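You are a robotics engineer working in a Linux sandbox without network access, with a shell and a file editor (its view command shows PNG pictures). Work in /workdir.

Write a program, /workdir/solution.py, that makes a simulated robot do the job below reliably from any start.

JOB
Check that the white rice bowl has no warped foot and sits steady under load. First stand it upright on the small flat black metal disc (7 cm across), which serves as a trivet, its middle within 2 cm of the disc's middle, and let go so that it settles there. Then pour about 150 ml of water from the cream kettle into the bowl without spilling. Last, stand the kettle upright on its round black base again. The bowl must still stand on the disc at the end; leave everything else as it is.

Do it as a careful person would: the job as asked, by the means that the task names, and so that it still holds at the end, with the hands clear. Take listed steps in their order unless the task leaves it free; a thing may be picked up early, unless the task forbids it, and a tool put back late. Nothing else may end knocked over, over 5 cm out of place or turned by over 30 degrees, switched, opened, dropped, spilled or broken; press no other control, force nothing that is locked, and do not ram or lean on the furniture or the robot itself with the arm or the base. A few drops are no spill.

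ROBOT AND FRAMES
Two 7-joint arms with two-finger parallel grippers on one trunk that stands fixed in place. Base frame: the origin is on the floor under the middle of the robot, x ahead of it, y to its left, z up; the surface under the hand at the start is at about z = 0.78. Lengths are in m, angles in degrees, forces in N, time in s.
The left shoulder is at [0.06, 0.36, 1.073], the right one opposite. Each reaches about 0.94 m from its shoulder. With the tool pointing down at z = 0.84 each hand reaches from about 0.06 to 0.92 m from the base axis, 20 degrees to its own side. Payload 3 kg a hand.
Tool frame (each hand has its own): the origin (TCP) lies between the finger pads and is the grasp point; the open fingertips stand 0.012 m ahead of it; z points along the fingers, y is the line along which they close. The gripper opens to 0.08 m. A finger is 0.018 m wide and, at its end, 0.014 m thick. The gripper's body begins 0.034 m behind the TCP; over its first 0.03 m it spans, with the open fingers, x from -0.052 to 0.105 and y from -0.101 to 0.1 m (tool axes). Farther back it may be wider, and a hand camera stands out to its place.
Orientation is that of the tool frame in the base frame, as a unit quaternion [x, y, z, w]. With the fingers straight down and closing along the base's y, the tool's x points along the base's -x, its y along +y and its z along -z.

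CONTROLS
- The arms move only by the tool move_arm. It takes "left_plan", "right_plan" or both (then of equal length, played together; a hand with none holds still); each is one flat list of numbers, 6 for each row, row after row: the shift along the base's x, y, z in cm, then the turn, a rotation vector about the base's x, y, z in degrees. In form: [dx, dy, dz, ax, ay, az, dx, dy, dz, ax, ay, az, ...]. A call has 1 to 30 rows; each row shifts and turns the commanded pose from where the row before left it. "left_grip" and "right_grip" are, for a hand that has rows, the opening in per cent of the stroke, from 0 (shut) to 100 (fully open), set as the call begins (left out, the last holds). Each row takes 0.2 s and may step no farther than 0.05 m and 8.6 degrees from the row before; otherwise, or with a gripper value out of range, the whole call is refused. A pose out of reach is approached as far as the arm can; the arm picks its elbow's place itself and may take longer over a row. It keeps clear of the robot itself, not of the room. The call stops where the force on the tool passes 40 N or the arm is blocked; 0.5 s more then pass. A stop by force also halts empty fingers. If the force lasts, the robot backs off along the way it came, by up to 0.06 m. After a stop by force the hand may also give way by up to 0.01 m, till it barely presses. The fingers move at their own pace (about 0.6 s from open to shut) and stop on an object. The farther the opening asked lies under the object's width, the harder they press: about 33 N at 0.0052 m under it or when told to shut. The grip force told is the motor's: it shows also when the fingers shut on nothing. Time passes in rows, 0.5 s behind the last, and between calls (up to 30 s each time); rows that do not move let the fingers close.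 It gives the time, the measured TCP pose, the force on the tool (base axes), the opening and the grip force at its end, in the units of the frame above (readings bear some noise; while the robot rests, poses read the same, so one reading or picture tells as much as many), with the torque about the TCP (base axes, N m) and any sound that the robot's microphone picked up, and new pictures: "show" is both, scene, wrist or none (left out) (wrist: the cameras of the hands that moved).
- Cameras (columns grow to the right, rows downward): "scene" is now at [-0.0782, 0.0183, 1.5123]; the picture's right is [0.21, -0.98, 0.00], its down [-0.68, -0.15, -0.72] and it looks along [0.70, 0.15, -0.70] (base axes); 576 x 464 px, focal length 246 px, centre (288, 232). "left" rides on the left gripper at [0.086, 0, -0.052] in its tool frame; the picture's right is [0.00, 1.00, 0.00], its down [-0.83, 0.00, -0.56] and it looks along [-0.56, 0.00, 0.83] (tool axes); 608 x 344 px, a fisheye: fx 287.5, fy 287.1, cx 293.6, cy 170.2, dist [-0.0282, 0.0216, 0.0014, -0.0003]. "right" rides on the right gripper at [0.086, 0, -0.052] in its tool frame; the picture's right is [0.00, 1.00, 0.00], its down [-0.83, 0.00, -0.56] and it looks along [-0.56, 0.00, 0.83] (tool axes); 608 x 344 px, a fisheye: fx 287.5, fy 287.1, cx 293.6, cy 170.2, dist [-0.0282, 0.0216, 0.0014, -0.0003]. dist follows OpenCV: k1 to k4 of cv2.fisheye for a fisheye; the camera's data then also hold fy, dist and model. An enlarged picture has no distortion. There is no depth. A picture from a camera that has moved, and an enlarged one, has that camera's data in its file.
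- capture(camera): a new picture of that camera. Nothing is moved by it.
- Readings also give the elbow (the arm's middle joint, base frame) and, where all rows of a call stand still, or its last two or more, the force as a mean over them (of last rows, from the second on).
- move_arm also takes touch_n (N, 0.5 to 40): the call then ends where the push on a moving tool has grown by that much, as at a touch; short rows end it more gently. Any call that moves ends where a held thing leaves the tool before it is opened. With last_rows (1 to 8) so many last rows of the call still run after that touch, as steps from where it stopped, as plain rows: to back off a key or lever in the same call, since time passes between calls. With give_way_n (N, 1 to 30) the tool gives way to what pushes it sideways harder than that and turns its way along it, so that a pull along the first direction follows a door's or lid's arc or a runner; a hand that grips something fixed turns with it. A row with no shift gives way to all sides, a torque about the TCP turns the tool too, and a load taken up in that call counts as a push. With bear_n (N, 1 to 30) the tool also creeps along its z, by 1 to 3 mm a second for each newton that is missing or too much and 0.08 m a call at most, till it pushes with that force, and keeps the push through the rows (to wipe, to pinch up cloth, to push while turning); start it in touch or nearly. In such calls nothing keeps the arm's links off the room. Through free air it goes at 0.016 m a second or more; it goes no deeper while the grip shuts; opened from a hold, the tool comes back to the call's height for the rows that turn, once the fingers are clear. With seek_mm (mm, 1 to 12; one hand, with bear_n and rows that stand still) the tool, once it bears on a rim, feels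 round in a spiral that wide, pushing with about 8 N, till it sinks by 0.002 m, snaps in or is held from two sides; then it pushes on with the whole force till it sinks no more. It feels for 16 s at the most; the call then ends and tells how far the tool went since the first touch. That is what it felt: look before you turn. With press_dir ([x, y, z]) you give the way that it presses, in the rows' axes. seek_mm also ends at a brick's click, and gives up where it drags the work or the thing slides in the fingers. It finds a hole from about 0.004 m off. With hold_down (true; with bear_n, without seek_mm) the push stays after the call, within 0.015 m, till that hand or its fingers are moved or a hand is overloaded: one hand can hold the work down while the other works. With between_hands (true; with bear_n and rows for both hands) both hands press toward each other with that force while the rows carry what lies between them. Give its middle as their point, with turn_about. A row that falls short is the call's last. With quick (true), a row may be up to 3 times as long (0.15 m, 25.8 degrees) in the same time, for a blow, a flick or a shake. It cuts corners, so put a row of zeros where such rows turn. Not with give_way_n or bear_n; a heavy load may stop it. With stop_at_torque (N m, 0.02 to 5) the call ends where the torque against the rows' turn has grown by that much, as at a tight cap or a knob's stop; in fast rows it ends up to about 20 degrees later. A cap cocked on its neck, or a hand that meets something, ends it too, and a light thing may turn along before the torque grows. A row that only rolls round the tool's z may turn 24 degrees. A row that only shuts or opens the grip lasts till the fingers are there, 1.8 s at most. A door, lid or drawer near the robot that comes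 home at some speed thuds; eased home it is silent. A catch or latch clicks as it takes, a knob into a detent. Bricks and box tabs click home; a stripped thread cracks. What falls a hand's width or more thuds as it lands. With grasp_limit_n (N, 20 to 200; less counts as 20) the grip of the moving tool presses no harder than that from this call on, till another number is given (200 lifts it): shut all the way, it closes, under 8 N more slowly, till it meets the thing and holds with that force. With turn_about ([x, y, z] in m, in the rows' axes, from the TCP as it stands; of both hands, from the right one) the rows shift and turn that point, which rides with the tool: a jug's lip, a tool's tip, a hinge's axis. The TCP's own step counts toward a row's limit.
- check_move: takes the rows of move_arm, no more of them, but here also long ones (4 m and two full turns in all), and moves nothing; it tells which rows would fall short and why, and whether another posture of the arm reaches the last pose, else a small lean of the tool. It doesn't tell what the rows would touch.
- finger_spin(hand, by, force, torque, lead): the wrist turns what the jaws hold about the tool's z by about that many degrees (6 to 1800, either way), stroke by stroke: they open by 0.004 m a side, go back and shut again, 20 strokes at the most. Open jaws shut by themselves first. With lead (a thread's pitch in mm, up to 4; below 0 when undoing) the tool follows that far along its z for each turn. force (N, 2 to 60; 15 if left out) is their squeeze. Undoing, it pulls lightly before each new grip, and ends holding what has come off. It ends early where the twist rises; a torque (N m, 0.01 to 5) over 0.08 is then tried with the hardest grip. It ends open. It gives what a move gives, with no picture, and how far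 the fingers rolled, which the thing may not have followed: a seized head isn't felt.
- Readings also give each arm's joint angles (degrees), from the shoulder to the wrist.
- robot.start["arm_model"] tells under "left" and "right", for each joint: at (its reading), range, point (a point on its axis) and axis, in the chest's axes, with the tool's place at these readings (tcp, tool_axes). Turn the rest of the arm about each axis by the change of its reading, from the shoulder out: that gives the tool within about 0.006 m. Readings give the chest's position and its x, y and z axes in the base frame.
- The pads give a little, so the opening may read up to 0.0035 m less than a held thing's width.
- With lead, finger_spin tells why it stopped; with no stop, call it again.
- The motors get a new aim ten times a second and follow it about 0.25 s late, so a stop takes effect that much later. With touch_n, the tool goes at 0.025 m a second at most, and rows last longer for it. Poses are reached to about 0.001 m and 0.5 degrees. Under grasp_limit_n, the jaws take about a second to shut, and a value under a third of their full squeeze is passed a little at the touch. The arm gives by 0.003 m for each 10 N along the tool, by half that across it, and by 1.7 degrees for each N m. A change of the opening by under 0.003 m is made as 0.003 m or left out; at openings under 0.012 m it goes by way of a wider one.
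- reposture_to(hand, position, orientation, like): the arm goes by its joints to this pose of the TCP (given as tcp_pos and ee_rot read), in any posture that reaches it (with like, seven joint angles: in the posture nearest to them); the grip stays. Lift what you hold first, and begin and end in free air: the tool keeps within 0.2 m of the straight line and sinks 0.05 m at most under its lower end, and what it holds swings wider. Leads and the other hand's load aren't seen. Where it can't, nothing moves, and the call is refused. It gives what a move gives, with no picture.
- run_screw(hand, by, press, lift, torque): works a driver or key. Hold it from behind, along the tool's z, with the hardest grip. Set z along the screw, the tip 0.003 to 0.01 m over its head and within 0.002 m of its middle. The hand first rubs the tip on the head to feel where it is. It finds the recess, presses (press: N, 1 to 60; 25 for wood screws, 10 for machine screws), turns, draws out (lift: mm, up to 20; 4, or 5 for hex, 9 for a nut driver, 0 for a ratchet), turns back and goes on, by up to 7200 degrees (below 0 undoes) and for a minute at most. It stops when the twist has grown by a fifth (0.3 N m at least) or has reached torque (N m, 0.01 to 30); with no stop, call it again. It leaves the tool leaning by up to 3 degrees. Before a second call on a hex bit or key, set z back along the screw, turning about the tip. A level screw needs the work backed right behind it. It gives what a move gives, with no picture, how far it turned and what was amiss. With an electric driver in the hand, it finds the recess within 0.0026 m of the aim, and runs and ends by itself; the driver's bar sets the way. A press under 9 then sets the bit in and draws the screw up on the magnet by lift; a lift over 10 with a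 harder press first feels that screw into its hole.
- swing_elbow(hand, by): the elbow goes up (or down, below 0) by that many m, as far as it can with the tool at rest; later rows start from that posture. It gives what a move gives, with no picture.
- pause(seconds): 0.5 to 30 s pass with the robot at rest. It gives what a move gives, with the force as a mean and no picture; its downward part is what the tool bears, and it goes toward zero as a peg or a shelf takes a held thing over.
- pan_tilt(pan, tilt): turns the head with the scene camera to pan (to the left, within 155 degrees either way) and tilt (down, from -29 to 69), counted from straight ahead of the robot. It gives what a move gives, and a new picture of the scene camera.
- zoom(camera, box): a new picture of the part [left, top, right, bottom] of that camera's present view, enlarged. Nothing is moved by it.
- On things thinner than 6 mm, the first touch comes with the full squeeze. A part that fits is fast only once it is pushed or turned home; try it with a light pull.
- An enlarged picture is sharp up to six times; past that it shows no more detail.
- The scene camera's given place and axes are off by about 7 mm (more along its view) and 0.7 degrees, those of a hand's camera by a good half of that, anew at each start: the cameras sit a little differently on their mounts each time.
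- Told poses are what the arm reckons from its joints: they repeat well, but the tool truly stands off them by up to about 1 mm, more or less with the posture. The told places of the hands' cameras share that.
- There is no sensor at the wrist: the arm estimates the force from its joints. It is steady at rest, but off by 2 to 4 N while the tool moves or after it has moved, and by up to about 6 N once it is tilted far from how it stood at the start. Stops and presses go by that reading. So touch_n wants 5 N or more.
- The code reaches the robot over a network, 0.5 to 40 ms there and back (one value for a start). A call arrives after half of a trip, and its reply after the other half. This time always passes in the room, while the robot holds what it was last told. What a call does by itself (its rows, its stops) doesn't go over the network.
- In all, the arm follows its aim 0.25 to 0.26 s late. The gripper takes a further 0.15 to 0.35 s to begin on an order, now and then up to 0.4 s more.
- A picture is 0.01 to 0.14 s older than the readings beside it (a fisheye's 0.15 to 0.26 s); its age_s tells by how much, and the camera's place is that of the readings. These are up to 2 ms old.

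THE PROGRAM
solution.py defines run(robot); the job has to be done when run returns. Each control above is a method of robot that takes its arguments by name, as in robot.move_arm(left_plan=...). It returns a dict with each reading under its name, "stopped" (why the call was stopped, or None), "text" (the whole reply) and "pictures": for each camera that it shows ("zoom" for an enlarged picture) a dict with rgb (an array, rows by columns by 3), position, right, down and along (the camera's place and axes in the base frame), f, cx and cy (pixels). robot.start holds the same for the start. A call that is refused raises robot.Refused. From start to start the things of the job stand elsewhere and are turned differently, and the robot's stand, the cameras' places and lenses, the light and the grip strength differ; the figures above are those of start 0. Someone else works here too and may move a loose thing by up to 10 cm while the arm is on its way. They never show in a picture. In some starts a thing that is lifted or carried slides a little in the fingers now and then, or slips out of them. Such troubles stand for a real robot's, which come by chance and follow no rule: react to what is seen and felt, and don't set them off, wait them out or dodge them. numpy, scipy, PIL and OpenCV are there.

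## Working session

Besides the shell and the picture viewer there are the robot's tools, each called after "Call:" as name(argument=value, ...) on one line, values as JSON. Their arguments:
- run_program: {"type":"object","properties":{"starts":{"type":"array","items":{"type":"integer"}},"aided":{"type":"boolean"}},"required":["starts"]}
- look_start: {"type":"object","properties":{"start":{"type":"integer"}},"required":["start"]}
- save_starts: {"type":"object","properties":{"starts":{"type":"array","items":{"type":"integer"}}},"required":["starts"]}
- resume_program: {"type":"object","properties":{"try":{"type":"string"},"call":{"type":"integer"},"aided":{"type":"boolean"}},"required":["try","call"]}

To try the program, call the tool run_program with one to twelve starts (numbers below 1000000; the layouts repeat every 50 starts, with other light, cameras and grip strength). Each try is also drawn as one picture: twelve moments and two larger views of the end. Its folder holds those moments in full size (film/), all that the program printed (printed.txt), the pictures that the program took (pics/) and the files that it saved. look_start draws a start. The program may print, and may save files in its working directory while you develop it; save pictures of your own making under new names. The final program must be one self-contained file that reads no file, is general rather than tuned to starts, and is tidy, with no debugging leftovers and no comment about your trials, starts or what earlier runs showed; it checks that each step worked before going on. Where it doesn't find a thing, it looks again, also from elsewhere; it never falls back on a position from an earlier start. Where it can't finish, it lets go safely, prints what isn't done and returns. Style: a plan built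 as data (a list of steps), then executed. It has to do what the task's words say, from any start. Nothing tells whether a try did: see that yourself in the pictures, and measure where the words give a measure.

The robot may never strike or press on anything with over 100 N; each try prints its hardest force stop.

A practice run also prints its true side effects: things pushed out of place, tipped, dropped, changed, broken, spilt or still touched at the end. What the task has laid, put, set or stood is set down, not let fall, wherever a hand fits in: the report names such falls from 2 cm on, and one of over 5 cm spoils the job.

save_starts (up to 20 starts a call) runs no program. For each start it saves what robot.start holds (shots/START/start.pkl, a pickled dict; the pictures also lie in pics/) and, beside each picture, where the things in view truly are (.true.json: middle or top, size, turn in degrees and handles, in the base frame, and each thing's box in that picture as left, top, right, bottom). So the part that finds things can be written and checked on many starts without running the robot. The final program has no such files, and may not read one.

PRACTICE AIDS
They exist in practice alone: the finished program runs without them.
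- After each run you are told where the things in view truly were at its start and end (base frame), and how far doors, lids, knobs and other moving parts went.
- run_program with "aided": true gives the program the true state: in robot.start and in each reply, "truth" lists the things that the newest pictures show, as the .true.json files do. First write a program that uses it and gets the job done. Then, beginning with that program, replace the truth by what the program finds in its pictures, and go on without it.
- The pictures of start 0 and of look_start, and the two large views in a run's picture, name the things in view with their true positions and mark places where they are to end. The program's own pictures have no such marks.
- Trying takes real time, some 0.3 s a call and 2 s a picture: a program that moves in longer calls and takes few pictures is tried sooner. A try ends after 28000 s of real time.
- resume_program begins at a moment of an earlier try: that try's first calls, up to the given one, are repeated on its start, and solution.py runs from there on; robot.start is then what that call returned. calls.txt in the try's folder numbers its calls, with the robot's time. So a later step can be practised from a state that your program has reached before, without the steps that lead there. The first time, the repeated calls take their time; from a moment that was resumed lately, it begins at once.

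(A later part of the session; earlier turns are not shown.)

```bash
cd /workdir && cat src/g_job.py
```

```text
# ---------------------------------------------------------------- the job

HEAD_POSES = [(5, 45), (25, 50), (-15, 50), (5, 62)]
LEANING = 30                                    # how far a bowl may lean once it has been put down badly
DRY_DIP, LAST_DIP = 64, 106                     # the hand's dips between which the kettle pours
# Where to stop pouring for 150 ml: a pool looks smaller while it first fills, and larger while it is topped up.
FIRST_LEVEL, TOP_LEVELS = 135, (150, 156, 161, 165)
LEAST_ML = 132
ATTEMPTS = 12


class Job:
    """The steps of the job. Each checks its own result and raises Trouble if it is not there."""

    def __init__(self, robot):
        self.rig = Rig(robot)
        self.scene = SimpleNamespace()  # where the things were last seen
        self.hand = self.way = None     # the working hand, and its way with the bowl or the kettle
        self.trail = []                 # that hand's poses since it left its home pose
        self.load, self.mark = None, 0  # what it holds, and how long the trail was when it took that
        self.hang = None                # the pose of the held kettle in the tool frame
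        self.tilts = []                 # the kettle's tilt at each pose of the trail
        self.handled = False            # whether the bowl has been lifted
        self.placed = False             # whether it stands well on the disc
        self.water = 0.0                # the ml in it
        self.seated = True              # whether the kettle stands well on its base

    # ------------------------------------------------------------ there and back

    def go(self, *poses, **options):
        for pose in poses:
            self.trail.append(self.rig.pose(self.hand))
            self.rig.move(self.hand, pose, **options)

    def feel_for(self, pose, name):
        self.trail.append(self.rig.pose(self.hand))
        touched = self.rig.move(self.hand, pose, step=0.01, touch_n=8)
        if touched and np.linalg.norm(self.rig.pose(self.hand)[0] - pose[0]) > 0.006:
            raise Trouble(f"the hand touched something on its way to the {name}")

    def go_back(self, mark=0, **options):
        """Retraces the trail down to a mark, leaving out poses that the arm cannot take again."""
        while back := self.trail[mark:]:
            try:
                self.rig.move(self.hand, *back[::-1], **options)
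                del self.trail[mark:]
            except Trouble as trouble:
                nearest = np.argmin([unlike(self.rig.pose(self.hand), pose) for pose in back])
                del self.trail[mark + nearest:]
                if not isinstance(trouble, OutOfReach):
                    raise

    def go_home(self):
        self.go_back()
        self.rig.straighten(self.hand)

    def let_go(self):
        """Sets down what the hand holds, where it came from, and takes the hand home."""
        if self.load == "kettle":
            self.lower_kettle()
        elif self.load == "bowl":
            if self.rig.opening(self.hand) > 0.002:
                self.go_back(self.mark, step=0.02, turn=4)
                self.lower_bowl(raised(self.rig.pose(self.hand), -CARRY_HEIGHT - 0.005))
            self.release_bowl()
        else:
            self.rig.grip(self.hand, 60)
        self.go_home()

    # ------------------------------------------------------------ looking round

    def clear_view(self):
        for hand in HANDS:
            p, home = self.rig.pose(hand)[0], home_pose(hand)
            if apart(p, home[0]) > 0.02:
                self.rig.move(hand, (np.array([0.38, p[1], home[0][2]]), home[1]), home, step=0.04)
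            self.rig.straighten(hand)

    def survey(self):
        """Finds the things with the head, which turns elsewhere while one of them is missing."""
        rig, scene = self.rig, self.scene
        for pan, down in HEAD_POSES:
            rig.turn_head(pan, down)
            view = Overview(rig.head)
            self.placed = self.placed and self.bowl_stands()
            if not self.placed:
                disc = self.find(view, "disc", TABLE)
                bowl = self.find(view, "bowl", TABLE + (0 if disc else DISC_HEIGHT), tip=LEANING * self.handled)
                covered = bowl and self.handled and apart(bowl[0], scene.disc) < 0.11
                if not bowl or not (disc or covered):
                    continue
                scene.bowl, scene.disc = bowl[0], disc[0] if disc else scene.disc
            kettle = self.find(view, "kettle", SEAT, yaws=range(0, 360, 60), turn=35)
            if kettle:
                self.note_kettle(kettle)
                scene.urn, scene.clutter, scene.eye = next(view.candidates("urn")), view.clutter(), rig.head.eye
                return
        raise Trouble("the bowl, the disc or the kettle is not to be seen")

    def find(self, view, name, z, **freedom):
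        """The pose of a thing at the first likely place that a close look bears out."""
        for place in view.candidates(name):
            with suppress(Trouble):
                return self.rig.spot(name, at_height(place, z), 0.04, **freedom)
        return None

    def bowl_stands(self):
        """Whether the head still sees the bowl where it was stood on the disc."""
        with suppress(Trouble):
            return apart(self.rig.spot("bowl", self.scene.bowl, 0.02, tip=10)[0], self.scene.bowl) < 0.012
        return False

    def bowl_picture(self):
        return self.rig.zoom(self.scene.bowl + 0.04 * UP, 0.1)

    def bowl_by_head(self, reach):
        """The pose of the bowl on the disc, with its distance from its size."""
        return locate("bowl", self.bowl_picture(), self.scene.bowl, reach, depth=HEAD_DEPTH, tip=10)

    def note_kettle(self, pose):
        self.scene.kettle, self.scene.spout = pose[0], bearing(pose[1][:, 0])

    def look_at_kettle(self, reach, turn):
        """Finds the standing kettle anew with the hand's camera, and returns the picture."""
        picture = self.rig.look(self.hand)
        self.note_kettle(locate("kettle", picture, self.scene.kettle, reach, 0.6, yaw=self.scene.spout, turn=turn))
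        return picture

    # ------------------------------------------------------------ the bowl

    def crossing_price(self, way):
        """What it costs to carry the bowl across the disc to the place where the hand looks for it."""
        toward_camera = tool_axes(way.last_yaw, PINCH_DIP, way.roll)[..., 0]
        return 0.1 * (1 + toward_camera @ unit(self.scene.bowl - self.scene.disc))

    def pick_bowl(self):
        """Looks at the bowl twice on the way in, pinches its wall and lifts it."""
        rig, scene = self.rig, self.scene
        choices = [{"hand": hand, "roll": roll} for hand in HANDS for roll in (90, -90)]
        way = self.way = best_way(rig, scene, bowl_route, choices, BOWL_BOUNDS, price=self.crossing_price)
        hand = self.hand = way.hand
        pinch = pinch_pose(scene.bowl, way.yaw, way.roll)
        wall = pinch[0] - scene.bowl
        self.go(raised(pinch, 0.2), backed(pinch, 0.11), grip=50)
        unsure = {"depth": 0.025, "tip": LEANING, "visible": 0.7} if self.handled else {}
        seen = locate("bowl", rig.look(hand), scene.bowl, 0.06, **unsure)[0]
        if self.handled or apart(seen, scene.bowl) < HEAD_ERROR:    # else someone has moved it meanwhile
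            error = at_height(seen - scene.bowl, 0)
            rig.true_head(error)
            scene.disc = scene.disc + error
        self.go(backed(pinch_pose(seen, way.yaw, way.roll), 0.045))
        foot, axes = locate("bowl", rig.look(hand), seen, 0.015, **unsure or {"depth": 0.015, "tip": 12})
        scene.bowl = foot + axes @ wall - wall
        self.feel_for(pinch_pose(scene.bowl, way.yaw, way.roll), "bowl")
        if not 0.002 < rig.grip(hand, 0) < 0.012:
            raise Trouble("the fingers missed the bowl's wall")
        self.load, self.mark, self.handled = "bowl", len(self.trail), True
        rig.move(hand, *bowl_route(scene, way)["lift"].poses, step=0.01)

    def bowl_in_fingers(self, picture):
        if self.rig.opening(self.hand) < 0.002:
            raise Trouble("the bowl has slipped out of the fingers")
        return held_bowl(picture, self.rig.pose(self.hand), self.way.roll)

    def carry_bowl(self):
        """Brings the bowl beside the disc. The hand goes higher by as much as the bowl slides down in it."""
        for place, axes in bowl_route(self.scene, self.way)["carry"].poses:
            foot = self.bowl_in_fingers(self.rig.look(self.hand))[0]
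            here = raised(self.rig.pose(self.hand), TABLE + CARRY_HEIGHT - foot[2])
            self.go(here, (at_height(place, here[0][2]), axes), step=0.02, turn=4)

    def look_for_disc(self):
        """Finds the disc past the held bowl, from higher up if the bowl hides it. Returns the picture."""
        for reach in (0.06, 0.07, 0.08):
            picture = self.rig.look(self.hand)
            with suppress(Trouble):
                self.scene.disc = locate("disc", picture, self.scene.disc, reach, visible=0.7)[0]
                return picture
            self.go(raised(self.rig.pose(self.hand), 0.025), step=0.012)
        raise Trouble("the disc is not where it should be")

    def place_bowl(self):
        """Sets the bowl down on the disc by touch, lets go and looks how it has settled."""
        rig, scene, hand = self.rig, self.scene, self.hand
        picture = self.look_for_disc()
        self.go(self.over_disc(picture), step=0.012, turn=3)
        over = self.over_disc(rig.look(hand))
        self.go(over, step=0.012, turn=3)
        height = self.lower_bowl(raised(over, -CARRY_HEIGHT))
        self.release_bowl()
        scene.bowl, axes = locate("bowl", rig.look(hand), scene.disc + DISC_HEIGHT * UP, 0.025, depth=0.02, tip=15)
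        middle = scene.bowl + BOWL_HEIGHT / 2 * axes[:, 2]
        if apart(middle, scene.disc) > 0.014 or tilt(axes) > 10 or height < 0.006:
            raise Trouble("the bowl does not stand well on the disc")
        self.go_home()
        rig.true_head(scene.bowl - self.bowl_by_head(HEAD_ERROR)[0])
        self.placed = True

    def over_disc(self, picture):
        """The tool's pose that holds the bowl level over the disc, however it hangs in the fingers."""
        p, R = self.rig.pose(self.hand)
        foot, axes = self.bowl_in_fingers(picture)
        level = swing(axes[:, 2], UP)
        return at_height(self.scene.disc, TABLE + CARRY_HEIGHT) + level @ (p - foot), level @ R

    def lower_bowl(self, down):
        """Lowers the bowl till it bears on something. Tells how far above the aim that was."""
        self.rig.move(self.hand, down, step=0.003, touch_n=5)
        return self.rig.pose(self.hand)[0][2] - down[0][2]

    def release_bowl(self):
        rig, hand = self.rig, self.hand
        there = rig.pose(hand)
        rig.grip(hand, 40)
        self.load = None
        self.trail[1:] = [raised(there, 0.2)]
        rig.move(hand, backed(there, 0.04), step=0.012)
        rig.move(hand, backed(there, 0.11))

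    def check_bowl(self):
        if not self.placed:
            raise Trouble("the bowl has left its place on the disc")

    # ------------------------------------------------------------ turning the kettle

    def turning_price(self, way):
        """What it costs to turn the kettle, on its base and in the air, and to draw it nearer."""
        twist = np.abs(wrap(way.spout - self.scene.spout)) * (1 if self.seated else 100)
        return 0.001 * (twist + np.abs(way.wait_yaw - way.spout) + np.abs(way.last_turn)) + 150 * way.nearer

    def plan_pouring(self):
        self.way = best_way(self.rig, self.scene, kettle_route, [{"hand": hand} for hand in HANDS],
                            {"spout": (-60, 60), **KETTLE_BOUNDS}, (160, 12), self.turning_price)

    def turn_kettle(self):
        """Turns the kettle by its handle if there is room for that, else by the lid's knob. The knob may slip
        in the fingers and drag the base, so the more strokes it has taken, the less room will do."""
        for strokes in range(30):
            left = wrap(self.way.spout - self.scene.spout)
            if abs(left) < 3 or not self.seated:
                return
            choices = [{"hand": hand, "hold": hold, "by": np.clip(left, -longest, longest)}
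                       for hand in HANDS for hold, longest in HOLDS]
            self.stroke(best_way(self.rig, self.scene, stroke_route, choices, STROKE_BOUNDS,
                                 price=lambda way: (1 + strokes / 3) * (way.hold is knob_pose)))
        raise Trouble("the kettle does not turn on its base")

    def stroke(self, way):
        """Looks at the kettle twice on the way in, turns it and looks how far it has followed."""
        rig, scene = self.rig, self.scene
        hand = self.hand = way.hand
        for stage, doubt in enumerate([(0.04, 15), (0.012, 0)]):
            self.go(stroke_route(scene, way)["approach"].poses[stage], grip=60)
            self.look_at_kettle(*doubt)
        legs = stroke_route(scene, way)
        hold, *arc = legs["turn"].poses
        self.feel_for(hold, "kettle")
        if not 0.015 < rig.grip(hand, 0) < 0.03:
            raise Trouble("the fingers missed the kettle")
        self.trail[1:] = legs["leave"].poses[::-1]
        rig.move(hand, *arc, turn=4)
        rig.grip(hand, 60)
        self.go_back(1)
        scene.spout += way.by / 2
        self.look_at_kettle(0.015, abs(way.by) / 2 + 8)
        self.go_home()

    # ------------------------------------------------------------ pouring

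    def plan_again(self):
        """Fits the way to the kettle as it now stands, and looks at bowl and base while nothing hides them."""
        self.check_bowl()
        rig, scene = self.rig, self.scene
        self.way = best_way(rig, scene, kettle_route, [{"hand": self.way.hand, "spout": scene.spout}],
                            KETTLE_BOUNDS, (120, 8), self.turning_price, guess=self.way)
        scene.bowl_by_head, scene.base_by_head = self.bowl_by_head(0.015), rig.spot("base", scene.kettle, 0.03)[0]

    def face_handle(self):
        scene, self.hand = self.scene, self.way.hand
        self.go(*kettle_route(scene, self.way)["approach"].poses, grip=70)
        self.look_at_kettle(0.04, 15)
        self.go(backed(hook_pose(scene.kettle, scene.spout), HOOK_BACK))
        if not self.rig.reaches(self.hand, [backed(hook_pose(scene.kettle, scene.spout), -0.002)]):
            self.draw_kettle()

    def draw_kettle(self):
        """Pinches the handle's bar and draws the kettle a little nearer. Its base comes along."""
        rig, scene, hand = self.rig, self.scene, self.hand
        pinch = backed(hook_pose(scene.kettle, scene.spout), -BAR[0] - HOOK_OUT)
        self.feel_for(pinch, "handle")
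        rig.grip(hand, 0)
        rig.move(hand, backed(pinch, DRAW), step=0.002)
        rig.grip(hand, 70)
        self.go_back(len(self.trail) - 1, step=0.012)
        self.look_at_kettle(DRAW + 0.01, 10)

    def lift_kettle(self):
        """Shuts the fingers behind the handle, so that its bar is caught however weak their grip is."""
        rig, scene, hand = self.rig, self.scene, self.hand
        scene.base = locate("base", self.look_at_kettle(0.012, 6), scene.kettle, 0.03, visible=0.6)[0]
        self.way.spout, self.way.nearer = scene.spout, 0
        self.feel_for(hook_pose(scene.kettle, scene.spout), "handle")
        rig.grip(hand, 0, grasp_limit_n=20, give_way_n=6)
        if rig.grip(hand, 0, grasp_limit_n=200) > 0.004:
            raise Trouble("the fingers did not shut behind the handle")
        self.load, self.mark, self.seated = "kettle", len(self.trail), False
        wedged = rig.pose(hand)[0], tool_axes(scene.spout, -WEDGED)
        rig.move(hand, wedged, raised(wedged, 0.04), step=0.006, turn=1.5)
        self.look_at_load()
        rig.move(hand, kettle_route(scene, self.way)["lift"].poses[-1], step=0.02, turn=3)

    def look_at_load(self, picture=None, quick=False):
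        """Notes how the kettle hangs. If it has slid far it would swing freely, and must be taken anew."""
        self.hang = held_kettle(picture or self.rig.look(self.hand), self.rig.pose(self.hand), quick)
        if slide_of(self.hang) > 0.02:
            raise Trouble("the kettle has slid in the hand")

    def kettle_axes(self):
        return self.rig.pose(self.hand)[1] @ self.hang[1]

    def carry_kettle(self):
        """Brings the lip over the bowl, and makes sure that the bowl has not stirred meanwhile."""
        self.go(*kettle_route(self.scene, self.way)["carry"].poses, step=0.02, turn=3)
        self.look_at_load()
        self.tip(35, step=0.02, turn=3)
        self.tip(46, step=0.015, turn=2)
        picture, (foot, axes) = self.bowl_picture(), self.scene.bowl_by_head
        match = fit(picture, model_of("bowl", picture), lambda *by: (foot + vectors(*by, 0.0), axes), [0.002] * 2)
        accepted("bowl", match, 0.7)

    def tip(self, dip, **pace):
        """Tips the hand with the kettle's lip over the bowl, and sees how the kettle hangs then."""
        rig, hand = self.rig, self.hand
        del self.tilts[len(self.trail):]
        self.tilts += [tilt(self.kettle_axes())] * (len(self.trail) + 1 - len(self.tilts))
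        self.go(pour_pose(self.scene.bowl, self.way.wait_yaw + self.way.last_turn, dip, self.hang),
                show="wrist", **pace)
        self.look_at_load(rig.picture(hand), quick=True)

    def gauge(self):
        return water_in(self.bowl_picture(), self.scene.bowl_by_head)

    def pour(self):
        """Pours, tips back, measures the still pool, and tops it up if it is short."""
        dry_dip = DRY_DIP
        for top_level in TOP_LEVELS:
            self.pour_to(np.clip(self.water + 45, FIRST_LEVEL, top_level), dry_dip)
            dry_dip = dip_of(self.rig.pose(self.hand)[1]) - 2
            dry = np.flatnonzero(np.array(self.tilts) < tilt(self.kettle_axes()) - 5)
            self.go_back(max([self.mark + 2, *dry]), step=0.02, turn=3.5)
            self.rig.rest(4)
            self.look_at_load(quick=True)
            self.water = self.gauge()
            if self.water >= LEAST_ML:
                return
        raise Trouble(f"only {self.water:.0f} ml are in the bowl")

    def pour_to(self, level, dry_dip):
        """Tips the kettle on whenever the water runs too slowly, till the pool is about to reach the level.
        Up to dry_dip no water is expected."""
        rig, hand = self.rig, self.hand
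        flow, settled = 0, True
        for _ in range(150):
            dip, missing, then = dip_of(rig.pose(hand)[1]), level - self.water, rig.readings["t"]
            if flow >= missing or dip > LAST_DIP:
                return
            if flow > missing / 6 or not settled:
                settled = True
                rig.rest(0.5)
            else:
                settled = self.water == 0 or dip < dry_dip - 3
                self.tip(dip + np.clip(max(dry_dip - dip, missing / 45), 0.8, 3), step=0.01, turn=1.5)
            lapse = rig.readings["t"] - then
            water = self.gauge() or self.water + flow * lapse
            flow, self.water = (flow + (water - self.water) / lapse) / 2, water

    # ------------------------------------------------------------ putting the kettle back

    def return_kettle(self):
        """Looks whether the base has been moved, sets the kettle on it and checks its seat."""
        rig, scene = self.rig, self.scene
        if len(self.trail) > self.mark + 1:
            self.go_back(self.mark + 1, step=0.02, turn=3.5)
            with suppress(Trouble):
                shift = rig.spot("base", scene.base_by_head, 0.11)[0] - scene.base_by_head
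                if np.linalg.norm(shift) > 0.004:
                    scene.base = scene.base + shift
        self.lower_kettle()
        scene.kettle = scene.base
        picture = self.look_at_kettle(0.02, 8)
        if apart(scene.kettle, locate("base", picture, scene.base, 0.02, visible=0.6)[0]) > 0.008:
            raise Trouble("the kettle does not stand well on its base")
        self.seated = True
        self.go_back()

    def lower_kettle(self):
        """Stands the held kettle on its base, lets go and backs off."""
        rig, hand, scene = self.rig, self.hand, self.scene
        self.go_back(self.mark, step=0.02, turn=3)
        for height, pace in ((0.02, {"step": 0.012}), (-0.015, {"step": 0.003, "touch_n": 12})):
            self.hang = usual_hang(0)
            with suppress(Trouble):
                self.look_at_load()
            R = swing(self.kettle_axes()[:, 2], UP) @ rig.pose(hand)[1]
            p = scene.base + height * UP - R @ self.hang[0]
            rig.move(hand, (at_height(p, max(p[2], rig.pose(hand)[0][2] - 0.05)), R), (p, R), turn=2, **pace)
        hook = rig.pose(hand)[0], tool_axes(scene.spout, 0)
        rig.move(hand, hook, turn=1.5)
        rig.grip(hand, 70)
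        self.load = None
        del self.trail[self.mark - 1:]
        rig.move(hand, backed(hook, HOOK_BACK), step=0.012)


# ---------------------------------------------------------------- the plan

def always(job):
    return True


def hand_out(job):
    return bool(job.trail)


def bowl_astray(job):
    return not job.placed


def water_short(job):
    return job.water < LEAST_ML


def kettle_astray(job):
    return not job.seated


def kettle_wanted(job):
    return water_short(job) or kettle_astray(job)


LET_GO = ("let go and take the hand back", Job.let_go, hand_out)
PLAN = [  # what is to be done, how, and when it is still needed
    LET_GO,
    ("clear the view of the counter", Job.clear_view, always),
    ("find the things", Job.survey, bowl_astray),
    ("pick up the bowl", Job.pick_bowl, bowl_astray),
    ("carry the bowl to the disc", Job.carry_bowl, bowl_astray),
    ("stand the bowl on the disc", Job.place_bowl, bowl_astray),
    ("look at the things again", Job.survey, always),
    ("check that the bowl stands on the disc", Job.check_bowl, always),
    ("choose a hand and a way for the kettle", Job.plan_pouring, kettle_wanted),
    ("turn the kettle's handle toward that hand", Job.turn_kettle, kettle_wanted),
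    ("look at the turned kettle", Job.survey, kettle_wanted),
    ("fit the way to the turned kettle", Job.plan_again, kettle_wanted),
    ("bring the hand to the kettle's handle", Job.face_handle, kettle_wanted),
    ("lift the kettle", Job.lift_kettle, kettle_wanted),
    ("carry the kettle to the bowl", Job.carry_kettle, water_short),
    ("pour 150 ml into the bowl", Job.pour, water_short),
    ("stand the kettle on its base", Job.return_kettle, kettle_astray),
    ("look at the result", Job.survey, always),
    ("check that the bowl still stands on the disc", Job.check_bowl, always),
]
GOALS = [("standing the bowl on the disc", bowl_astray), ("pouring 150 ml into the bowl", water_short),
         ("standing the kettle on its base", kettle_astray), ("taking the hand clear", hand_out)]


def carry_out(job, plan):
    """Runs the steps that are still needed. Tells whether all of them worked."""
    for name, step, needed in plan:
        try:
            if needed(job):
                step(job)
        except (Trouble, job.rig.robot.Refused) as trouble:
            print(f"Could not {name}: {trouble}.")
            return False
    return True


def run(robot):
    job = Job(robot)
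    if any(carry_out(job, PLAN) for _ in range(ATTEMPTS)):
        print(f"Done: the bowl stands on the disc with about {job.water:.0f} ml, the kettle on its base.")
    else:
        carry_out(job, [LET_GO])
        print("Not done:", "; ".join(goal for goal, missed in GOALS if missed(job)) or "the last check")
```

```bash
cd /workdir && cat src/b_arm.py src/e_rig.py src/f_routes.py
```

```text
# ---------------------------------------------------------------- arm model and route planning

def rods(*parts):
    """Balls (centres, radii) along rods given as (one end, other end, radius, count)."""
    centres = [a + (b - a) * s for a, b, _, n in parts for s in np.linspace(0, 1, n)]
    return np.stack(centres, -2), np.array([r for _, _, r, n in parts for _ in range(n)])


def tool_rods(*parts):
    return rods(*[(np.array(a), np.array(b), r, n) for a, b, r, n in parts])


GRIPPER = (((0, 0, -0.215), (0, 0, -0.11), 0.05, 3), ((-0.05, 0, -0.125), (0.05, 0, -0.125), 0.04, 2),
           ((0, -0.075, -0.066), (0, 0.075, -0.066), 0.034, 5), ((0.09, 0, -0.06), (0.09, 0, -0.06), 0.028, 1))
PALM = tool_rods(*GRIPPER)
OPEN_HAND = tool_rods(*GRIPPER, ((0, -0.04, -0.005), (0, 0.04, -0.005), 0.018, 2))


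def kettle_in_hand(dip):
    p, R = usual_hang(dip)
    parts = [((0, 0, 0.075), (0, 0, 0.135), 0.07, 2), ((-0.06, 0.1, 0.02), (0.013, 0, 0.21), 0.02, 2),
             *zip(ring(0.065, 0.015, 6), ring(0.048, 0.185, 6), [0.02] * 6, [2] * 6)]
    return tool_rods(*GRIPPER, *[(p + R @ a, p + R @ b, r, n) for a, b, r, n in parts])


def bowl_in_hand(roll):
    p, R = pinch_pose(np.zeros(3), 0, roll)
    return tool_rods(*GRIPPER, *[((c - p) @ R, (c - p) @ R, 0.02, 1) for c in ring(0.047, 0.055, 8)])


class Arm:
    """Kinematics of one arm, for many postures (rad) at once."""

    def __init__(self, start, hand):
        model = start["arm_model"][hand]
        chest, origin = np.array(start["chest axes"]).T, np.array(start["chest position"])
        axes = np.array(model["axis"]) @ chest.T
        self.hand = hand
        self.zero = np.radians(model["at"])
        self.low, self.high = np.radians(model["range"]).T
        self.low[[3, 5]] = np.radians([27, -5])     # short of a straight elbow and a straight wrist
        self.points = np.array(model["point"]) @ chest.T + origin
        self.span = np.linalg.norm(np.diff(self.points[[1, 3, 5]], axis=0), axis=1).sum()
        self.axes = axes / np.linalg.norm(axes, axis=1, keepdims=True)
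        self.tcp = np.array(model["tcp"]) @ chest.T + origin
        self.tool = Rotation.from_matrix(chest @ np.array(model["tool_axes"]).T).as_matrix()

    def forward(self, q):
        """The tool's pose, and a point and the direction of each joint's axis."""
        R, shift = np.eye(3), np.zeros(q.shape[:-1] + (3,))
        points, axes = [], []
        for i, (point, axis) in enumerate(zip(self.points, self.axes)):
            points.append(R @ point + shift)
            K, turn = np.cross(np.eye(3), axis), (q[..., i] - self.zero[i])[..., None, None]
            R = R @ (np.eye(3) + np.sin(turn) * K + (1 - np.cos(turn)) * (K @ K))
            shift = points[-1] - R @ point
            axes.append(R @ axis)
        return R @ self.tcp + shift, R @ self.tool, np.stack(points, -2), np.stack(axes, -2)

    def toward(self, q, p, R):
        """One least-motion step toward the pose, and how far off the tool was before it."""
        tcp, tool, points, axes = self.forward(q)
        error = np.concatenate([p - tcp, 0.3 * Rotation.from_matrix(R @ tool.swapaxes(1, 2)).as_rotvec()], 1)
        J = np.concatenate([np.cross(axes, tcp[:, None] - points), 0.3 * axes], 2)
        step = (J @ np.linalg.solve(J.swapaxes(1, 2) @ J + 2e-5 * np.eye(6), error[..., None]))[..., 0]
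        step *= np.minimum(1, 0.4 / (np.abs(step).max(1, keepdims=True) + 1e-9))
        return np.clip(q + step, self.low, self.high), np.linalg.norm(error, axis=1)

    def glide(self, q, pose):
        """The postures along a straight move to the pose, and the worst miss on the way."""
        p0, R0 = self.forward(q)[:2]
        turn = Rotation.from_matrix(pose[1] @ R0.swapaxes(1, 2)).as_rotvec()
        length = np.maximum(np.linalg.norm(pose[0] - p0, axis=1) / 0.07, np.linalg.norm(turn, axis=1) / 0.25)
        steps = int(np.quantile(length, 0.8)) + 1
        track, miss = [q], np.zeros(len(q))
        for s in np.arange(1, steps + 1) / steps:
            p, R = p0 + s * (pose[0] - p0), Rotation.from_rotvec(s * turn).as_matrix() @ R0
            for _ in range(3):
                q, error = self.toward(q, p, R)
            track.append(q)
            miss = np.maximum(miss, error)
        return np.array(track), miss

    def balls(self, q, shape=OPEN_HAND):
        """Balls that cover the arm from the elbow to the wrist (ball 10), then the shape in its tool frame."""
        tcp, tool, points, axes = self.forward(q)
        elbow, hinge, wrist = points[..., 3, :], axes[..., 3, :], points[..., 5, :]
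        fore = axes[..., 4, :] * np.sign(((wrist - elbow) * axes[..., 4, :]).sum(-1, keepdims=True))
        bulge = -SIDE[self.hand] * axes[..., 5, :]
        centres, radii = rods((points[..., 2, :], elbow, 0.075, 1),
                              (elbow - 0.05 * hinge, elbow + 0.05 * hinge, 0.075, 2),
                              (wrist - 0.36 * fore, wrist - 0.18 * fore, 0.065, 3),
                              (wrist - 0.18 * fore + 0.05 * bulge, wrist + 0.075 * bulge, 0.055, 4),
                              (wrist, wrist, 0.06, 1))
        held = tcp[..., None, :] + shape[0] @ tool.swapaxes(-1, -2)
        return np.concatenate([centres, held], -2), np.concatenate([radii, shape[1]])

    def obstacles(self, q):
        """Distance functions of the whole arm at rest, for the other one to keep clear of."""
        shoulder, elbow = self.forward(q)[2][[1, 3]]
        upper_arm = rods((shoulder - 0.2 * UP, shoulder, 0.1, 2), (shoulder, elbow, 0.08, 4))
        return [cluster(self.balls(q)), cluster(upper_arm)]


def prism(beside, top):
    """Distance function of an upright body, from that of its outline on the counter."""
    def distance(points):
        out, over = beside(points[..., 0], points[..., 1]), points[..., 2] - top
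        return np.where((out > 0) & (over > 0), np.hypot(out, over), np.maximum(out, over))
    return distance


def post(place, radius, top):
    return prism(lambda x, y: np.hypot(x - place[0], y - place[1]) - radius, top)


def block(low, high):
    """Distance function of a box."""
    def distance(points):
        out = np.maximum(np.array(low) - points, points - np.array(high))
        return np.linalg.norm(np.maximum(out, 0), axis=-1) + np.minimum(out.max(-1), 0)
    return distance


def cluster(balls):
    """Distance function of a set of balls."""
    centres, radii = balls[0].reshape(-1, 3), np.resize(balls[1], balls[0].size // 3)

    def distance(points):
        squares = (points ** 2).sum(-1)[..., None] + (centres ** 2).sum(-1) - 2 * points @ centres.T
        return (np.sqrt(np.maximum(squares, 0)) - radii).min(-1)
    return distance


COUNTER = block((0.24, -2, 0), (2, 2, TABLE - 0.01))
KEEP_OUT = [block((0.98, -2, 0), (2, 2, 3)),                  # the wall behind the counter
            block((0.6, 0.49, 0), (2, 2, TABLE + 0.28)),      # the corner with the microwave
            post((-0.15, 0.0), 0.1, 2.0)]                     # the robot's own neck


class Trial:
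    """Many variants of one arm's route, simulated side by side. Margins are in m."""

    def __init__(self, arm, q, count):
        self.arm, self.q = arm, np.tile(q, (count, 1))
        self.margin, self.cost = np.ones(count), np.zeros(count)

    def through(self, poses, shape, obstacles):
        arm = self.arm
        for pose in poses:
            track, miss = arm.glide(self.q, pose)
            centres, radii = arm.balls(track[1:], shape)
            gaps = [(distance(centres) - radii).min((0, 2)) for distance in obstacles]
            own = post(arm.points[1], 0.08, arm.points[1][2] + 0.09)(centres[:, :, 8:]) - radii[8:]
            room = np.minimum(track[1:] - arm.low, arm.high - track[1:]).min((0, 2))
            slack = arm.span - np.linalg.norm(centres[:, :, 10] - arm.points[1], axis=-1).max(0)
            jumps = np.abs(np.diff(track, axis=0))
            margins = np.array([*gaps, own.min((0, 2)), room / 7, 1.5 * slack - 0.01,
                                (0.6 - jumps.max((0, 2))) / 4, 0.06 - 20 * miss])
            self.margin = np.minimum(self.margin, margins.min(0))
            self.cost += (np.maximum(1 - margins / 0.05, 0) ** 3).sum(0) + 0.004 * np.linalg.norm(jumps, axis=2).sum(0)
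            self.q = track[-1]


def search(rate, bounds, count, rounds, guess=None):
    """The parameters within the bounds that rate best, and their rating (differential evolution)."""
    low, high = np.array(bounds, float).T
    x = RANDOM.uniform(low, high, (3 * count, len(low)))
    if guess is not None:
        x[0] = guess
    scores = rate(*x.T)
    for k in range(rounds):
        elite = np.argsort(-scores)[:count // 6]
        a, b, c = x[RANDOM.choice(elite, (3, count))]
        new = np.clip(a + 0.6 * (b - c) + RANDOM.normal(0, 0.04 * 0.75 ** k, a.shape) * (high - low), low, high)
        x, scores = np.vstack([x[elite], new]), np.concatenate([scores[elite], rate(*new.T)])
    return x[scores.argmax()], scores.max()


# ---------------------------------------------------------------- the robot

HEAD_ERROR, HEAD_DEPTH = 0.04, 0.08                 # how far the head may be off, across and along its view
HOME_POSTURE = [0, -46, -18, 126, -13, 99, -15]     # the joints of either arm in its home pose


def rows_through(poses, step, turn):
    rows = []
    for (p0, R0), (p, R) in zip(poses, poses[1:]):
        rotation = Rotation.from_matrix(R @ R0.T).as_rotvec(degrees=True)
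        count = int(max(np.linalg.norm(p - p0) / step, np.linalg.norm(rotation) / turn)) + 1
        rows += [np.concatenate([100 * (p - p0), rotation]) / count] * count
    return rows


class Rig:
    """The robot and its latest readings."""

    def __init__(self, robot):
        self.robot, self.readings = robot, robot.start
        self.arms = {hand: Arm(robot.start, hand) for hand in HANDS}
        self.mounts = {hand: mount_error(Picture(robot.start["pictures"][hand]), self.pose(hand)) for hand in HANDS}
        self.head, self.head_error = None, np.zeros(3)

    def pose(self, hand):
        turn = Rotation.from_quat(self.readings[hand + "_ee_rot"])
        return np.array(self.readings[hand + "_tcp_pos"]), turn.as_matrix()

    def posture(self, hand):
        return np.radians(self.readings[hand + "_joint angles"])

    def opening(self, hand):
        return self.readings[hand + "_opening"]

    def play(self, hand, rows, grip=None, **options):
        """Plays rows. Tells whether a touch ended them; any other stop is trouble."""
        if grip is not None:
            options[hand + "_grip"] = grip
        for first in range(0, len(rows), 30):
            plan = {hand + "_plan": np.ravel(rows[first:first + 30]).tolist()}
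            self.readings = self.robot.move_arm(**plan, **options)
            stopped = self.readings["stopped"]
            if stopped and "as was asked" in stopped:
                return True
            if stopped:
                raise Trouble(f"the {hand} arm stopped: {stopped}")
            if "out of reach" in self.readings["text"]:
                break
        return False

    def move(self, hand, *poses, step=0.03, turn=6, **options):
        """Goes straight from pose to pose, by at most step and turn a row. Tells whether a touch ended it."""
        touched = self.play(hand, rows_through((self.pose(hand), *poses), step, turn), **options)
        if not touched and np.linalg.norm(self.pose(hand)[0] - poses[-1][0]) > 0.02:
            raise OutOfReach(f"the {hand} hand fell short of its aim")
        return touched

    def straighten(self, hand):
        """An arm's joints drift over an errand. Gives an arm at home its usual posture again."""
        if np.abs(np.degrees(self.posture(hand)) - HOME_POSTURE).max() > 20:
            p, R = home_pose(hand)
            with suppress(self.robot.Refused):
                self.readings = self.robot.reposture_to(hand=hand, position=p.tolist(), like=HOME_POSTURE,
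                                                        orientation=Rotation.from_matrix(R).as_quat().tolist())

    def reaches(self, hand, poses):
        rows = rows_through((self.pose(hand), *poses), np.inf, np.inf)
        with suppress(self.robot.Refused):
            return "fall short" not in self.robot.check_move(**{hand + "_plan": np.ravel(rows).tolist()})["text"]
        return False

    def grip(self, hand, percent, **options):
        self.play(hand, np.zeros((9, 6)), grip=percent, **options)
        return self.opening(hand)

    def rest(self, seconds):
        self.readings = self.robot.pause(seconds=seconds)

    def picture(self, hand):
        return Picture(self.readings["pictures"][hand], self.pose(hand)[1] @ self.mounts[hand])

    def look(self, hand):
        self.play(hand, np.zeros((2, 6)), show="wrist")
        return self.picture(hand)

    def turn_head(self, pan, down):
        self.readings = self.robot.pan_tilt(pan=pan, tilt=down)
        self.head = Picture(self.readings["pictures"]["scene"], self.head_error)

    def zoom(self, centre, radius):
        """An enlarged head picture of a ball in space."""
        reply = self.robot.zoom(camera="scene", box=self.head.box(centre, radius))
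        return Picture(reply["pictures"]["zoom"], self.head_error)

    def spot(self, name, place, reach, yaws=(0,), **freedom):
        """The pose of a thing near the place and at its height, by the head. The head's own place is
        least sure along its view, so the distance comes from that height and not from the thing's size."""
        height, size = LOOKS[name][2:]
        picture = self.zoom(place + height * UP, size + reach)
        matches = [best_match(name, picture, place, reach, HEAD_DEPTH, yaw=yaw, **freedom) for yaw in yaws]
        p, R = accepted(name, best_of(matches))
        ray = p + height * R[:, 2] - picture.eye
        return p + ray * (place[2] - p[2]) / ray[2], R

    def true_head(self, error):
        """Corrects the head camera's place by how far a hand found a thing from where the head saw it."""
        self.head_error = self.head_error + error
        self.head = Picture(self.head.data, self.head_error)
# ---------------------------------------------------------------- routes
# A route names the legs of an errand. It depends on a way: a hand and some free parameters,
# which are chosen by simulating the arm along the route.

Leg = namedtuple("Leg", "poses shape obstacles")
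CARRY_HEIGHT = 0.04                             # of the bowl's foot: it clears the disc even after a slide
HOOK_BACK, DRAW = 0.075, 0.02


def kettle_obstacles(foot):
    return [post(foot, 0.135, SEAT + 0.175), post(foot, 0.06, SEAT + 0.2)]


def sight(place, eye, first):
    """The head's line of sight to a place, as an obstacle that begins some way from it."""
    view = unit(eye - place)
    return cluster(rods((place + first * view, place + 0.7 * view, 0.025, 14)))


def bowl_route(scene, way):
    """Pinches the bowl's wall and carries the bowl low over the counter to the disc."""
    pinch = pinch_pose(scene.bowl, way.yaw, way.roll)
    lifted = pinch_pose(at_height(scene.bowl, TABLE + CARRY_HEIGHT), way.yaw, way.roll)
    over, R = pinch_pose(at_height(scene.disc, TABLE + CARRY_HEIGHT), way.last_yaw, way.roll)
    beside = over - 0.06 * R[..., 0]            # from here the camera sees the disc past the bowl
    midway = ((lifted[0] + beside) / 2 + np.cross(UP, beside - lifted[0]) * np.asarray(way.detour)[..., None],
              tool_axes((way.yaw + way.last_yaw) / 2, PINCH_DIP, way.roll))
    loaded, around = bowl_in_hand(way.roll), [COUNTER, scene.clutter, *kettle_obstacles(scene.kettle)]
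    return {"approach": Leg([raised(pinch, 0.2)], OPEN_HAND, around),
            "pinch": Leg([pinch], PALM, around),
            "lift": Leg([lifted], PALM, around),
            "carry": Leg([midway, (beside, R)], loaded, around),
            "set down": Leg([(over, R)], loaded, around),
            "leave": Leg([raised((over, R), 0.2), home_pose(way.hand)], OPEN_HAND, around)}


BOWL_BOUNDS = {"yaw": (-75, 75), "last_yaw": (-100, 100), "detour": (-0.4, 0.4)}


def stroke_route(scene, way):
    """Takes the kettle by the way's hold and turns it on its base, lifting a little to ease its foot."""
    over = (at_height(scene.kettle, SEAT + KNOB_HEIGHT + 0.15) - 0.14 * heading(way.yaw), tool_axes(way.yaw, 82, 180))
    arc = [raised(way.hold(scene.kettle, scene.spout + by, way.yaw + by - way.by / 2, way.dip), 0.003 * (by != 0))
           for by in np.linspace(0, way.by, 2 + int(abs(way.by) / 13))]
    around = [COUNTER, scene.clutter]
    return {"approach": Leg([over, backed(arc[0], 0.05)], OPEN_HAND, around),
            "turn": Leg(arc, PALM, around + kettle_obstacles(scene.kettle)[1:]),
            "leave": Leg([backed(arc[-1], 0.05), over], OPEN_HAND, around),
            "home": Leg([home_pose(way.hand)], OPEN_HAND, [])}


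STROKE_BOUNDS = {"yaw": (-80, 80), "dip": (58, 88)}
HOLDS = [(arch_pose, 75), (knob_pose, 38)]      # each with its longest stroke


def kettle_route(scene, way):
    """Hooks the handle, carries the kettle to the bowl and tips it, with the pool in the head's sight.
    A kettle at the limit of the arm's reach is taken to be drawn nearer first."""
    hook = backed(hook_pose(scene.kettle, way.spout), np.asarray(way.nearer)[..., None])
    ready, wedged = backed(hook, HOOK_BACK), (hook[0], tool_axes(way.spout, -WEDGED))
    via = vectors(way.x, way.y, way.z), tool_axes(way.yaw, way.dip)
    waiting = vectors(way.wait_x, way.wait_y, way.wait_z), tool_axes(way.wait_yaw, 20)
    around = [COUNTER, scene.clutter, post(scene.bowl, BOWL_RADIUS, scene.bowl[2] + BOWL_HEIGHT)]
    watched = [COUNTER, scene.clutter, sight(scene.bowl + 0.04 * UP, scene.eye, 0.2)]

    def tipped(*dips):
        return [pour_pose(scene.bowl, way.wait_yaw + way.last_turn, dip, usual_hang(dip)) for dip in dips]
    return {"approach": Leg([via, raised(ready, 0.15)], OPEN_HAND, around + kettle_obstacles(scene.kettle)),
            "hook": Leg([ready, hook, wedged], PALM, around),
            "lift": Leg([raised(wedged, 0.04), backed(raised(hook, 0.1), 0.04)], PALM, around),
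            "carry": Leg([waiting], kettle_in_hand(0), around),
            "see the base": Leg([waiting], kettle_in_hand(0), [sight(scene.kettle, scene.eye, 0.05)]),
            "aim": Leg(tipped(35), kettle_in_hand(0), around),
            "tip": Leg(tipped(55), kettle_in_hand(0), watched),
            "pour": Leg(tipped(70, 82), kettle_in_hand(75), watched),
            "pour on": Leg(tipped(94, 101), kettle_in_hand(94), watched)}


KETTLE_BOUNDS = {"x": (0.3, 0.65), "y": (-0.4, 0.4), "z": (1.1, 1.35), "yaw": (-100, 100), "dip": (20, 70),
                 "wait_x": (0.36, 0.72), "wait_y": (-0.4, 0.45), "wait_z": (1.05, 1.3), "wait_yaw": (-100, 100),
                 "last_turn": (-100, 100), "nearer": (0, DRAW)}


def best_way(rig, scene, route, choices, bounds, effort=(40, 3), price=lambda way: 0, guess=None):
    """The best way along a route that an arm can follow. Each choice fixes the hand and some parameters;
    the others are sought within the bounds, and again while no way has room to spare."""
    found, first = [], guess and [getattr(guess, name) for name in bounds]
    for least_margin in (0.01, 0.005, 0, -0.01):
        for choice in choices:
            hand, other = choice["hand"], OTHER[choice["hand"]]
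            room = KEEP_OUT + [post(scene.urn, 0.16, TABLE + 0.44), *rig.arms[other].obstacles(rig.posture(other))]

            def way_of(free):
                return SimpleNamespace(**choice, **dict(zip(bounds, free)))

            def rate(*free):
                trial = Trial(rig.arms[hand], rig.posture(hand), len(free[0]))
                for leg in route(scene, way_of(free)).values():
                    trial.through(leg.poses, leg.shape, room + leg.obstacles)
                return -trial.cost - price(way_of(free)), trial.margin

            best = search(lambda *free: rate(*free)[0], list(bounds.values()), *effort, first)[0]
            if rig.reaches(hand, [pose for leg in route(scene, way_of(best)).values() for pose in leg.poses]):
                found.append((*np.ravel(rate(*best[:, None])), way_of(best)))
        if found:
            _, margin, way = max(found, key=lambda entry: entry[0])
            if margin > least_margin:
                return way
    raise Trouble("no arm has a free way")
```

```bash
cd /workdir && cat dev/ox3.py; echo ------; cat dev/ox4.py; echo -----; cat dev/ed.py; cat build.sh
```

```text
exec(open('/workdir/dev/ox2.py').read().split("if __name__")[0])
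F=sorted(glob.glob('/workdir/runs/075_start645/pics/*.png'))[3:35]; ims=[]
for f in F:
    if 'scene' in f: print(); continue
    P=load(f); pl=axis_place(f,TABLE+0.055)-0.055*UP
    if apart(pl,(0.344,0.268))<0.08: print('disc %.2f'%best_match('disc',P,axis_place(f,TABLE+0.01)-0.01*UP,0.04,HEAD_DEPTH)[2],end=' | '); continue
    M=[best_match('bowl',P,pl,0.04,HEAD_DEPTH) for _ in range(3)]
    print(int(1000*apart(pl,(0.545,0.036))),"G" if P.glare else "n","%.2f"%min(m[2] for m in M),end=' | ')
    if apart(pl,(0.545,0.036))<0.03: ims.append(fitsq(overlay(P,model_of("bowl",P),*best_of(M)[:2],1,False),320,256))
mont(ims,'/tmp/m.png',4)
------
exec(open('/workdir/dev/ox2.py').read().split("if __name__")[0])
def gain_of(d,level):
    f=sorted(glob.glob(d+'/pics/*_scene.png'))[1]; P=load(f); g=Overview.CORNER+Overview.CELL*vectors(*np.indices((90,190)),0); P.layers['g']=P.data['rgb'].mean(2)
    return level/np.nanmedian(P.read('g',g[10:60,50:140])), P.read('g',vectors(0.97,np.linspace(-0.1,0.1,9),0.92)).mean()
def over(f,k):
    d=json.load(open(f[:-4]+'.json')); d['rgb']=np.clip(cv2.imread(f)[:,:,::-1]*k,0,255); return Picture(d)
if __name__=='__main__':
  level=float(sys.argv[1]); w645=gain_of('/workdir/runs/075_start645',1)[1]; eq=[]
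  for d in sorted(glob.glob('/workdir/runs/072_*')):
    k,w=gain_of(d,level); eq.append(level/k*w645/w)
    groups=[[]]
    for f in sorted(glob.glob(d+'/pics/*.png')):
        if 'scene' in f: groups.append([])
        elif 'zoom' in f: groups[-1].append(f)
    g=max(groups,key=len); place=axis_place(g[-4],TABLE+DISC_HEIGHT+0.04)-0.04*UP
    Z=[f for f in g if apart(axis_place(f,TABLE+DISC_HEIGHT+0.04),place)<0.004]
    P0,P=over(Z[0],1.0),over(Z[0],k)
    a,b=[best_match('bowl',p,place,0.015,depth=HEAD_DEPTH,tip=10) for p in(P0,P)]
    Pc=over(Z[1],k); qc=fit(Pc,model_of('bowl',Pc),lambda *by:(b[0]+vectors(*by,0.0),b[1]),[0.002]*2)[2]
    def W(p,pose):
        try: return '%.0f'%water_in(p,pose[:2])
        except Trouble: return 'hid'
    S=[Z[3]]+Z[-13::3]
    v=unit(place-P.eye); e=b[0]+0.055*b[1][:,2]-a[0]-0.055*a[1][:,2]
    print(d[-3:],'G' if P.glare else 'n','q%.2f'%b[2],'G' if Pc.glare else 'n','%.2f'%qc,'along %.0f across %.0f dtilt %.0f'%(1000*e@v,1000*np.linalg.norm(e-(e@v)*v),tilt(a[1].T@b[1])),' '.join(W(over(f,1.0),a)+'/'+W(over(f,k),b) for f in S),flush=True)
  print('645 is like level',np.median(eq).round())
-----
def sub(f,a,b):
    f='/workdir/'+f; s=open(f).read(); assert a in s,(f,a); open(f,'w').write(s.replace(a,b,1))
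def between(f,a,b,new):
    f='/workdir/'+f; s=open(f).read(); i=s.index(a); j=s.index(b,i) if b else len(s); open(f,'w').write(s[:i]+new+s[j:])
A,B,C,D,E,F,G='src/a_geometry.py src/b_arm.py src/c_camera.py src/d_things.py src/e_rig.py src/f_routes.py src/g_job.py'.split()
#!/bin/bash
# usage: build.sh [extra dev files]
cd /workdir
python - "$@" <<'P'
import glob,sys
parts=[open(f).read().strip('\n') for f in sorted(glob.glob('src/*.py'))+sys.argv[1:]]
open('solution.py','w').write('\n\n\n'.join(parts)+'\n')
P
python -c "import solution" && wc -l solution.py
```

```bash
cd /workdir && export OMP_NUM_THREADS=1 && cat dev/ox2.py | head -40; python - <<'P'
import glob,cv2,numpy as np
out=[]
for d in sorted(glob.glob('runs/0[5-7]*_start*')):
    S=sorted(glob.glob(d+'/pics/*_scene.png'))
    if len(S)<2: continue
    g=cv2.imread(S[1]).mean(2)
    Z=sorted(glob.glob(d+'/pics/*_zoom.png'))
    z=[(cv2.imread(f).mean(2)>250).mean() for f in Z[:4]+Z[-12::4]]
    out.append(((g>250).mean(),np.percentile(g,80),d,np.round(z,2)))
out.sort(key=lambda e:-e[0])
for o in out[:14]: print('%.3f %.0f'%o[:2],o[2],o[3])
print(len(out))
P
```

```text
exec(open('/workdir/dev/v0.py').read())
import json,os
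def load(f,level=None):
    d=json.load(open(f[:-4]+'.json')); d['rgb']=cv2.imread(f)[:,:,::-1]
    if level:
        P=Picture(d); g=Overview.CORNER+Overview.CELL*vectors(*np.indices((90,190)),0); P.layers['g']=d['rgb'].mean(2)
        c=np.nanmedian(P.read('g',g[10:60,50:140])); d['rgb']=np.clip(d['rgb']*(level/c),0,255)
    return Picture(d)
def axis_place(f,z):
    d=json.load(open(f[:-4]+'.json')); h,w=cv2.imread(f).shape[:2]
    ray=np.array([(w/2-d['cx'])/d['f'],(h/2-d['cy'])/d['f'],1])@np.array([d['right'],d['down'],d['along']]); e=np.array(d['position'])
    return e+ray*(z-e[2])/ray[2]
if __name__=='__main__':
  for level in eval(sys.argv[1]):
    out={n:[] for n in('bowl','disc','kettle','urn')}
    for d in sorted(glob.glob('/workdir/runs/07[023]_*')):
        if '645' in d: continue
        f=sorted(glob.glob(d+'/pics/*_scene.png'))[1]
        V0,V=Overview(load(f)),Overview(load(f,level))
        for n in out:
            t=next(V0.candidates(n)); C=[apart(c,t) for c in V.candidates(n)]
            out[n].append(next((str(i) for i,e in enumerate(C) if e<0.03),'-') if level or n!='bowl' else next((str(i) for i,e in enumerate(C) if e<0.03 and i>2),'-'))
    print(level,{n:''.join(v) for n,v in out.items()},flush=True)
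  for f in sorted(glob.glob('/workdir/runs/073_start645/pics/*_scene.png'))[1:5]:
    print([int(1000*apart(c,(0.545,0.036))) for c in Overview(load(f)).candidates('bowl')])
0.546 255 runs/075_start645 [0.7  0.13 0.38 0.33 0.33 0.83 0.04]
0.545 255 runs/074_start645 [0.71 0.66 0.63 0.11 0.71]
0.544 255 runs/073_start645 [0.71 0.15 0.28 0.39 0.74 0.74 0.72]
0.358 255 runs/074_start30 [0.25 0.26 0.07 0.   0.01 0.01 0.01]
0.358 255 runs/075_start30 [0.25 0.05 0.   0.15 0.01 0.01 0.01]
0.054 224 runs/068_start513 [0. 0. 0. 0. 0. 0. 0.]
0.022 209 runs/062_start421 [0. 0. 0. 0. 0. 0. 0.]
0.022 209 runs/063_start421 [0. 0. 0. 0. 0. 0.]
0.016 215 runs/070_start612 [0. 0. 0. 0. 0. 0. 0.]
0.016 215 runs/068_start503 [0. 0. 0. 0. 0. 0. 0.]
0.016 210 runs/062_start449 [0. 0. 0. 0. 0. 0. 0.]
0.012 206 runs/058_start209 [0. 0. 0. 0. 0. 0. 0.]
0.012 201 runs/056_start263 [0. 0. 0. 0. 0. 0. 0.]
0.011 196 runs/070_start615 [0. 0. 0. 0. 0. 0. 0.]
114
```

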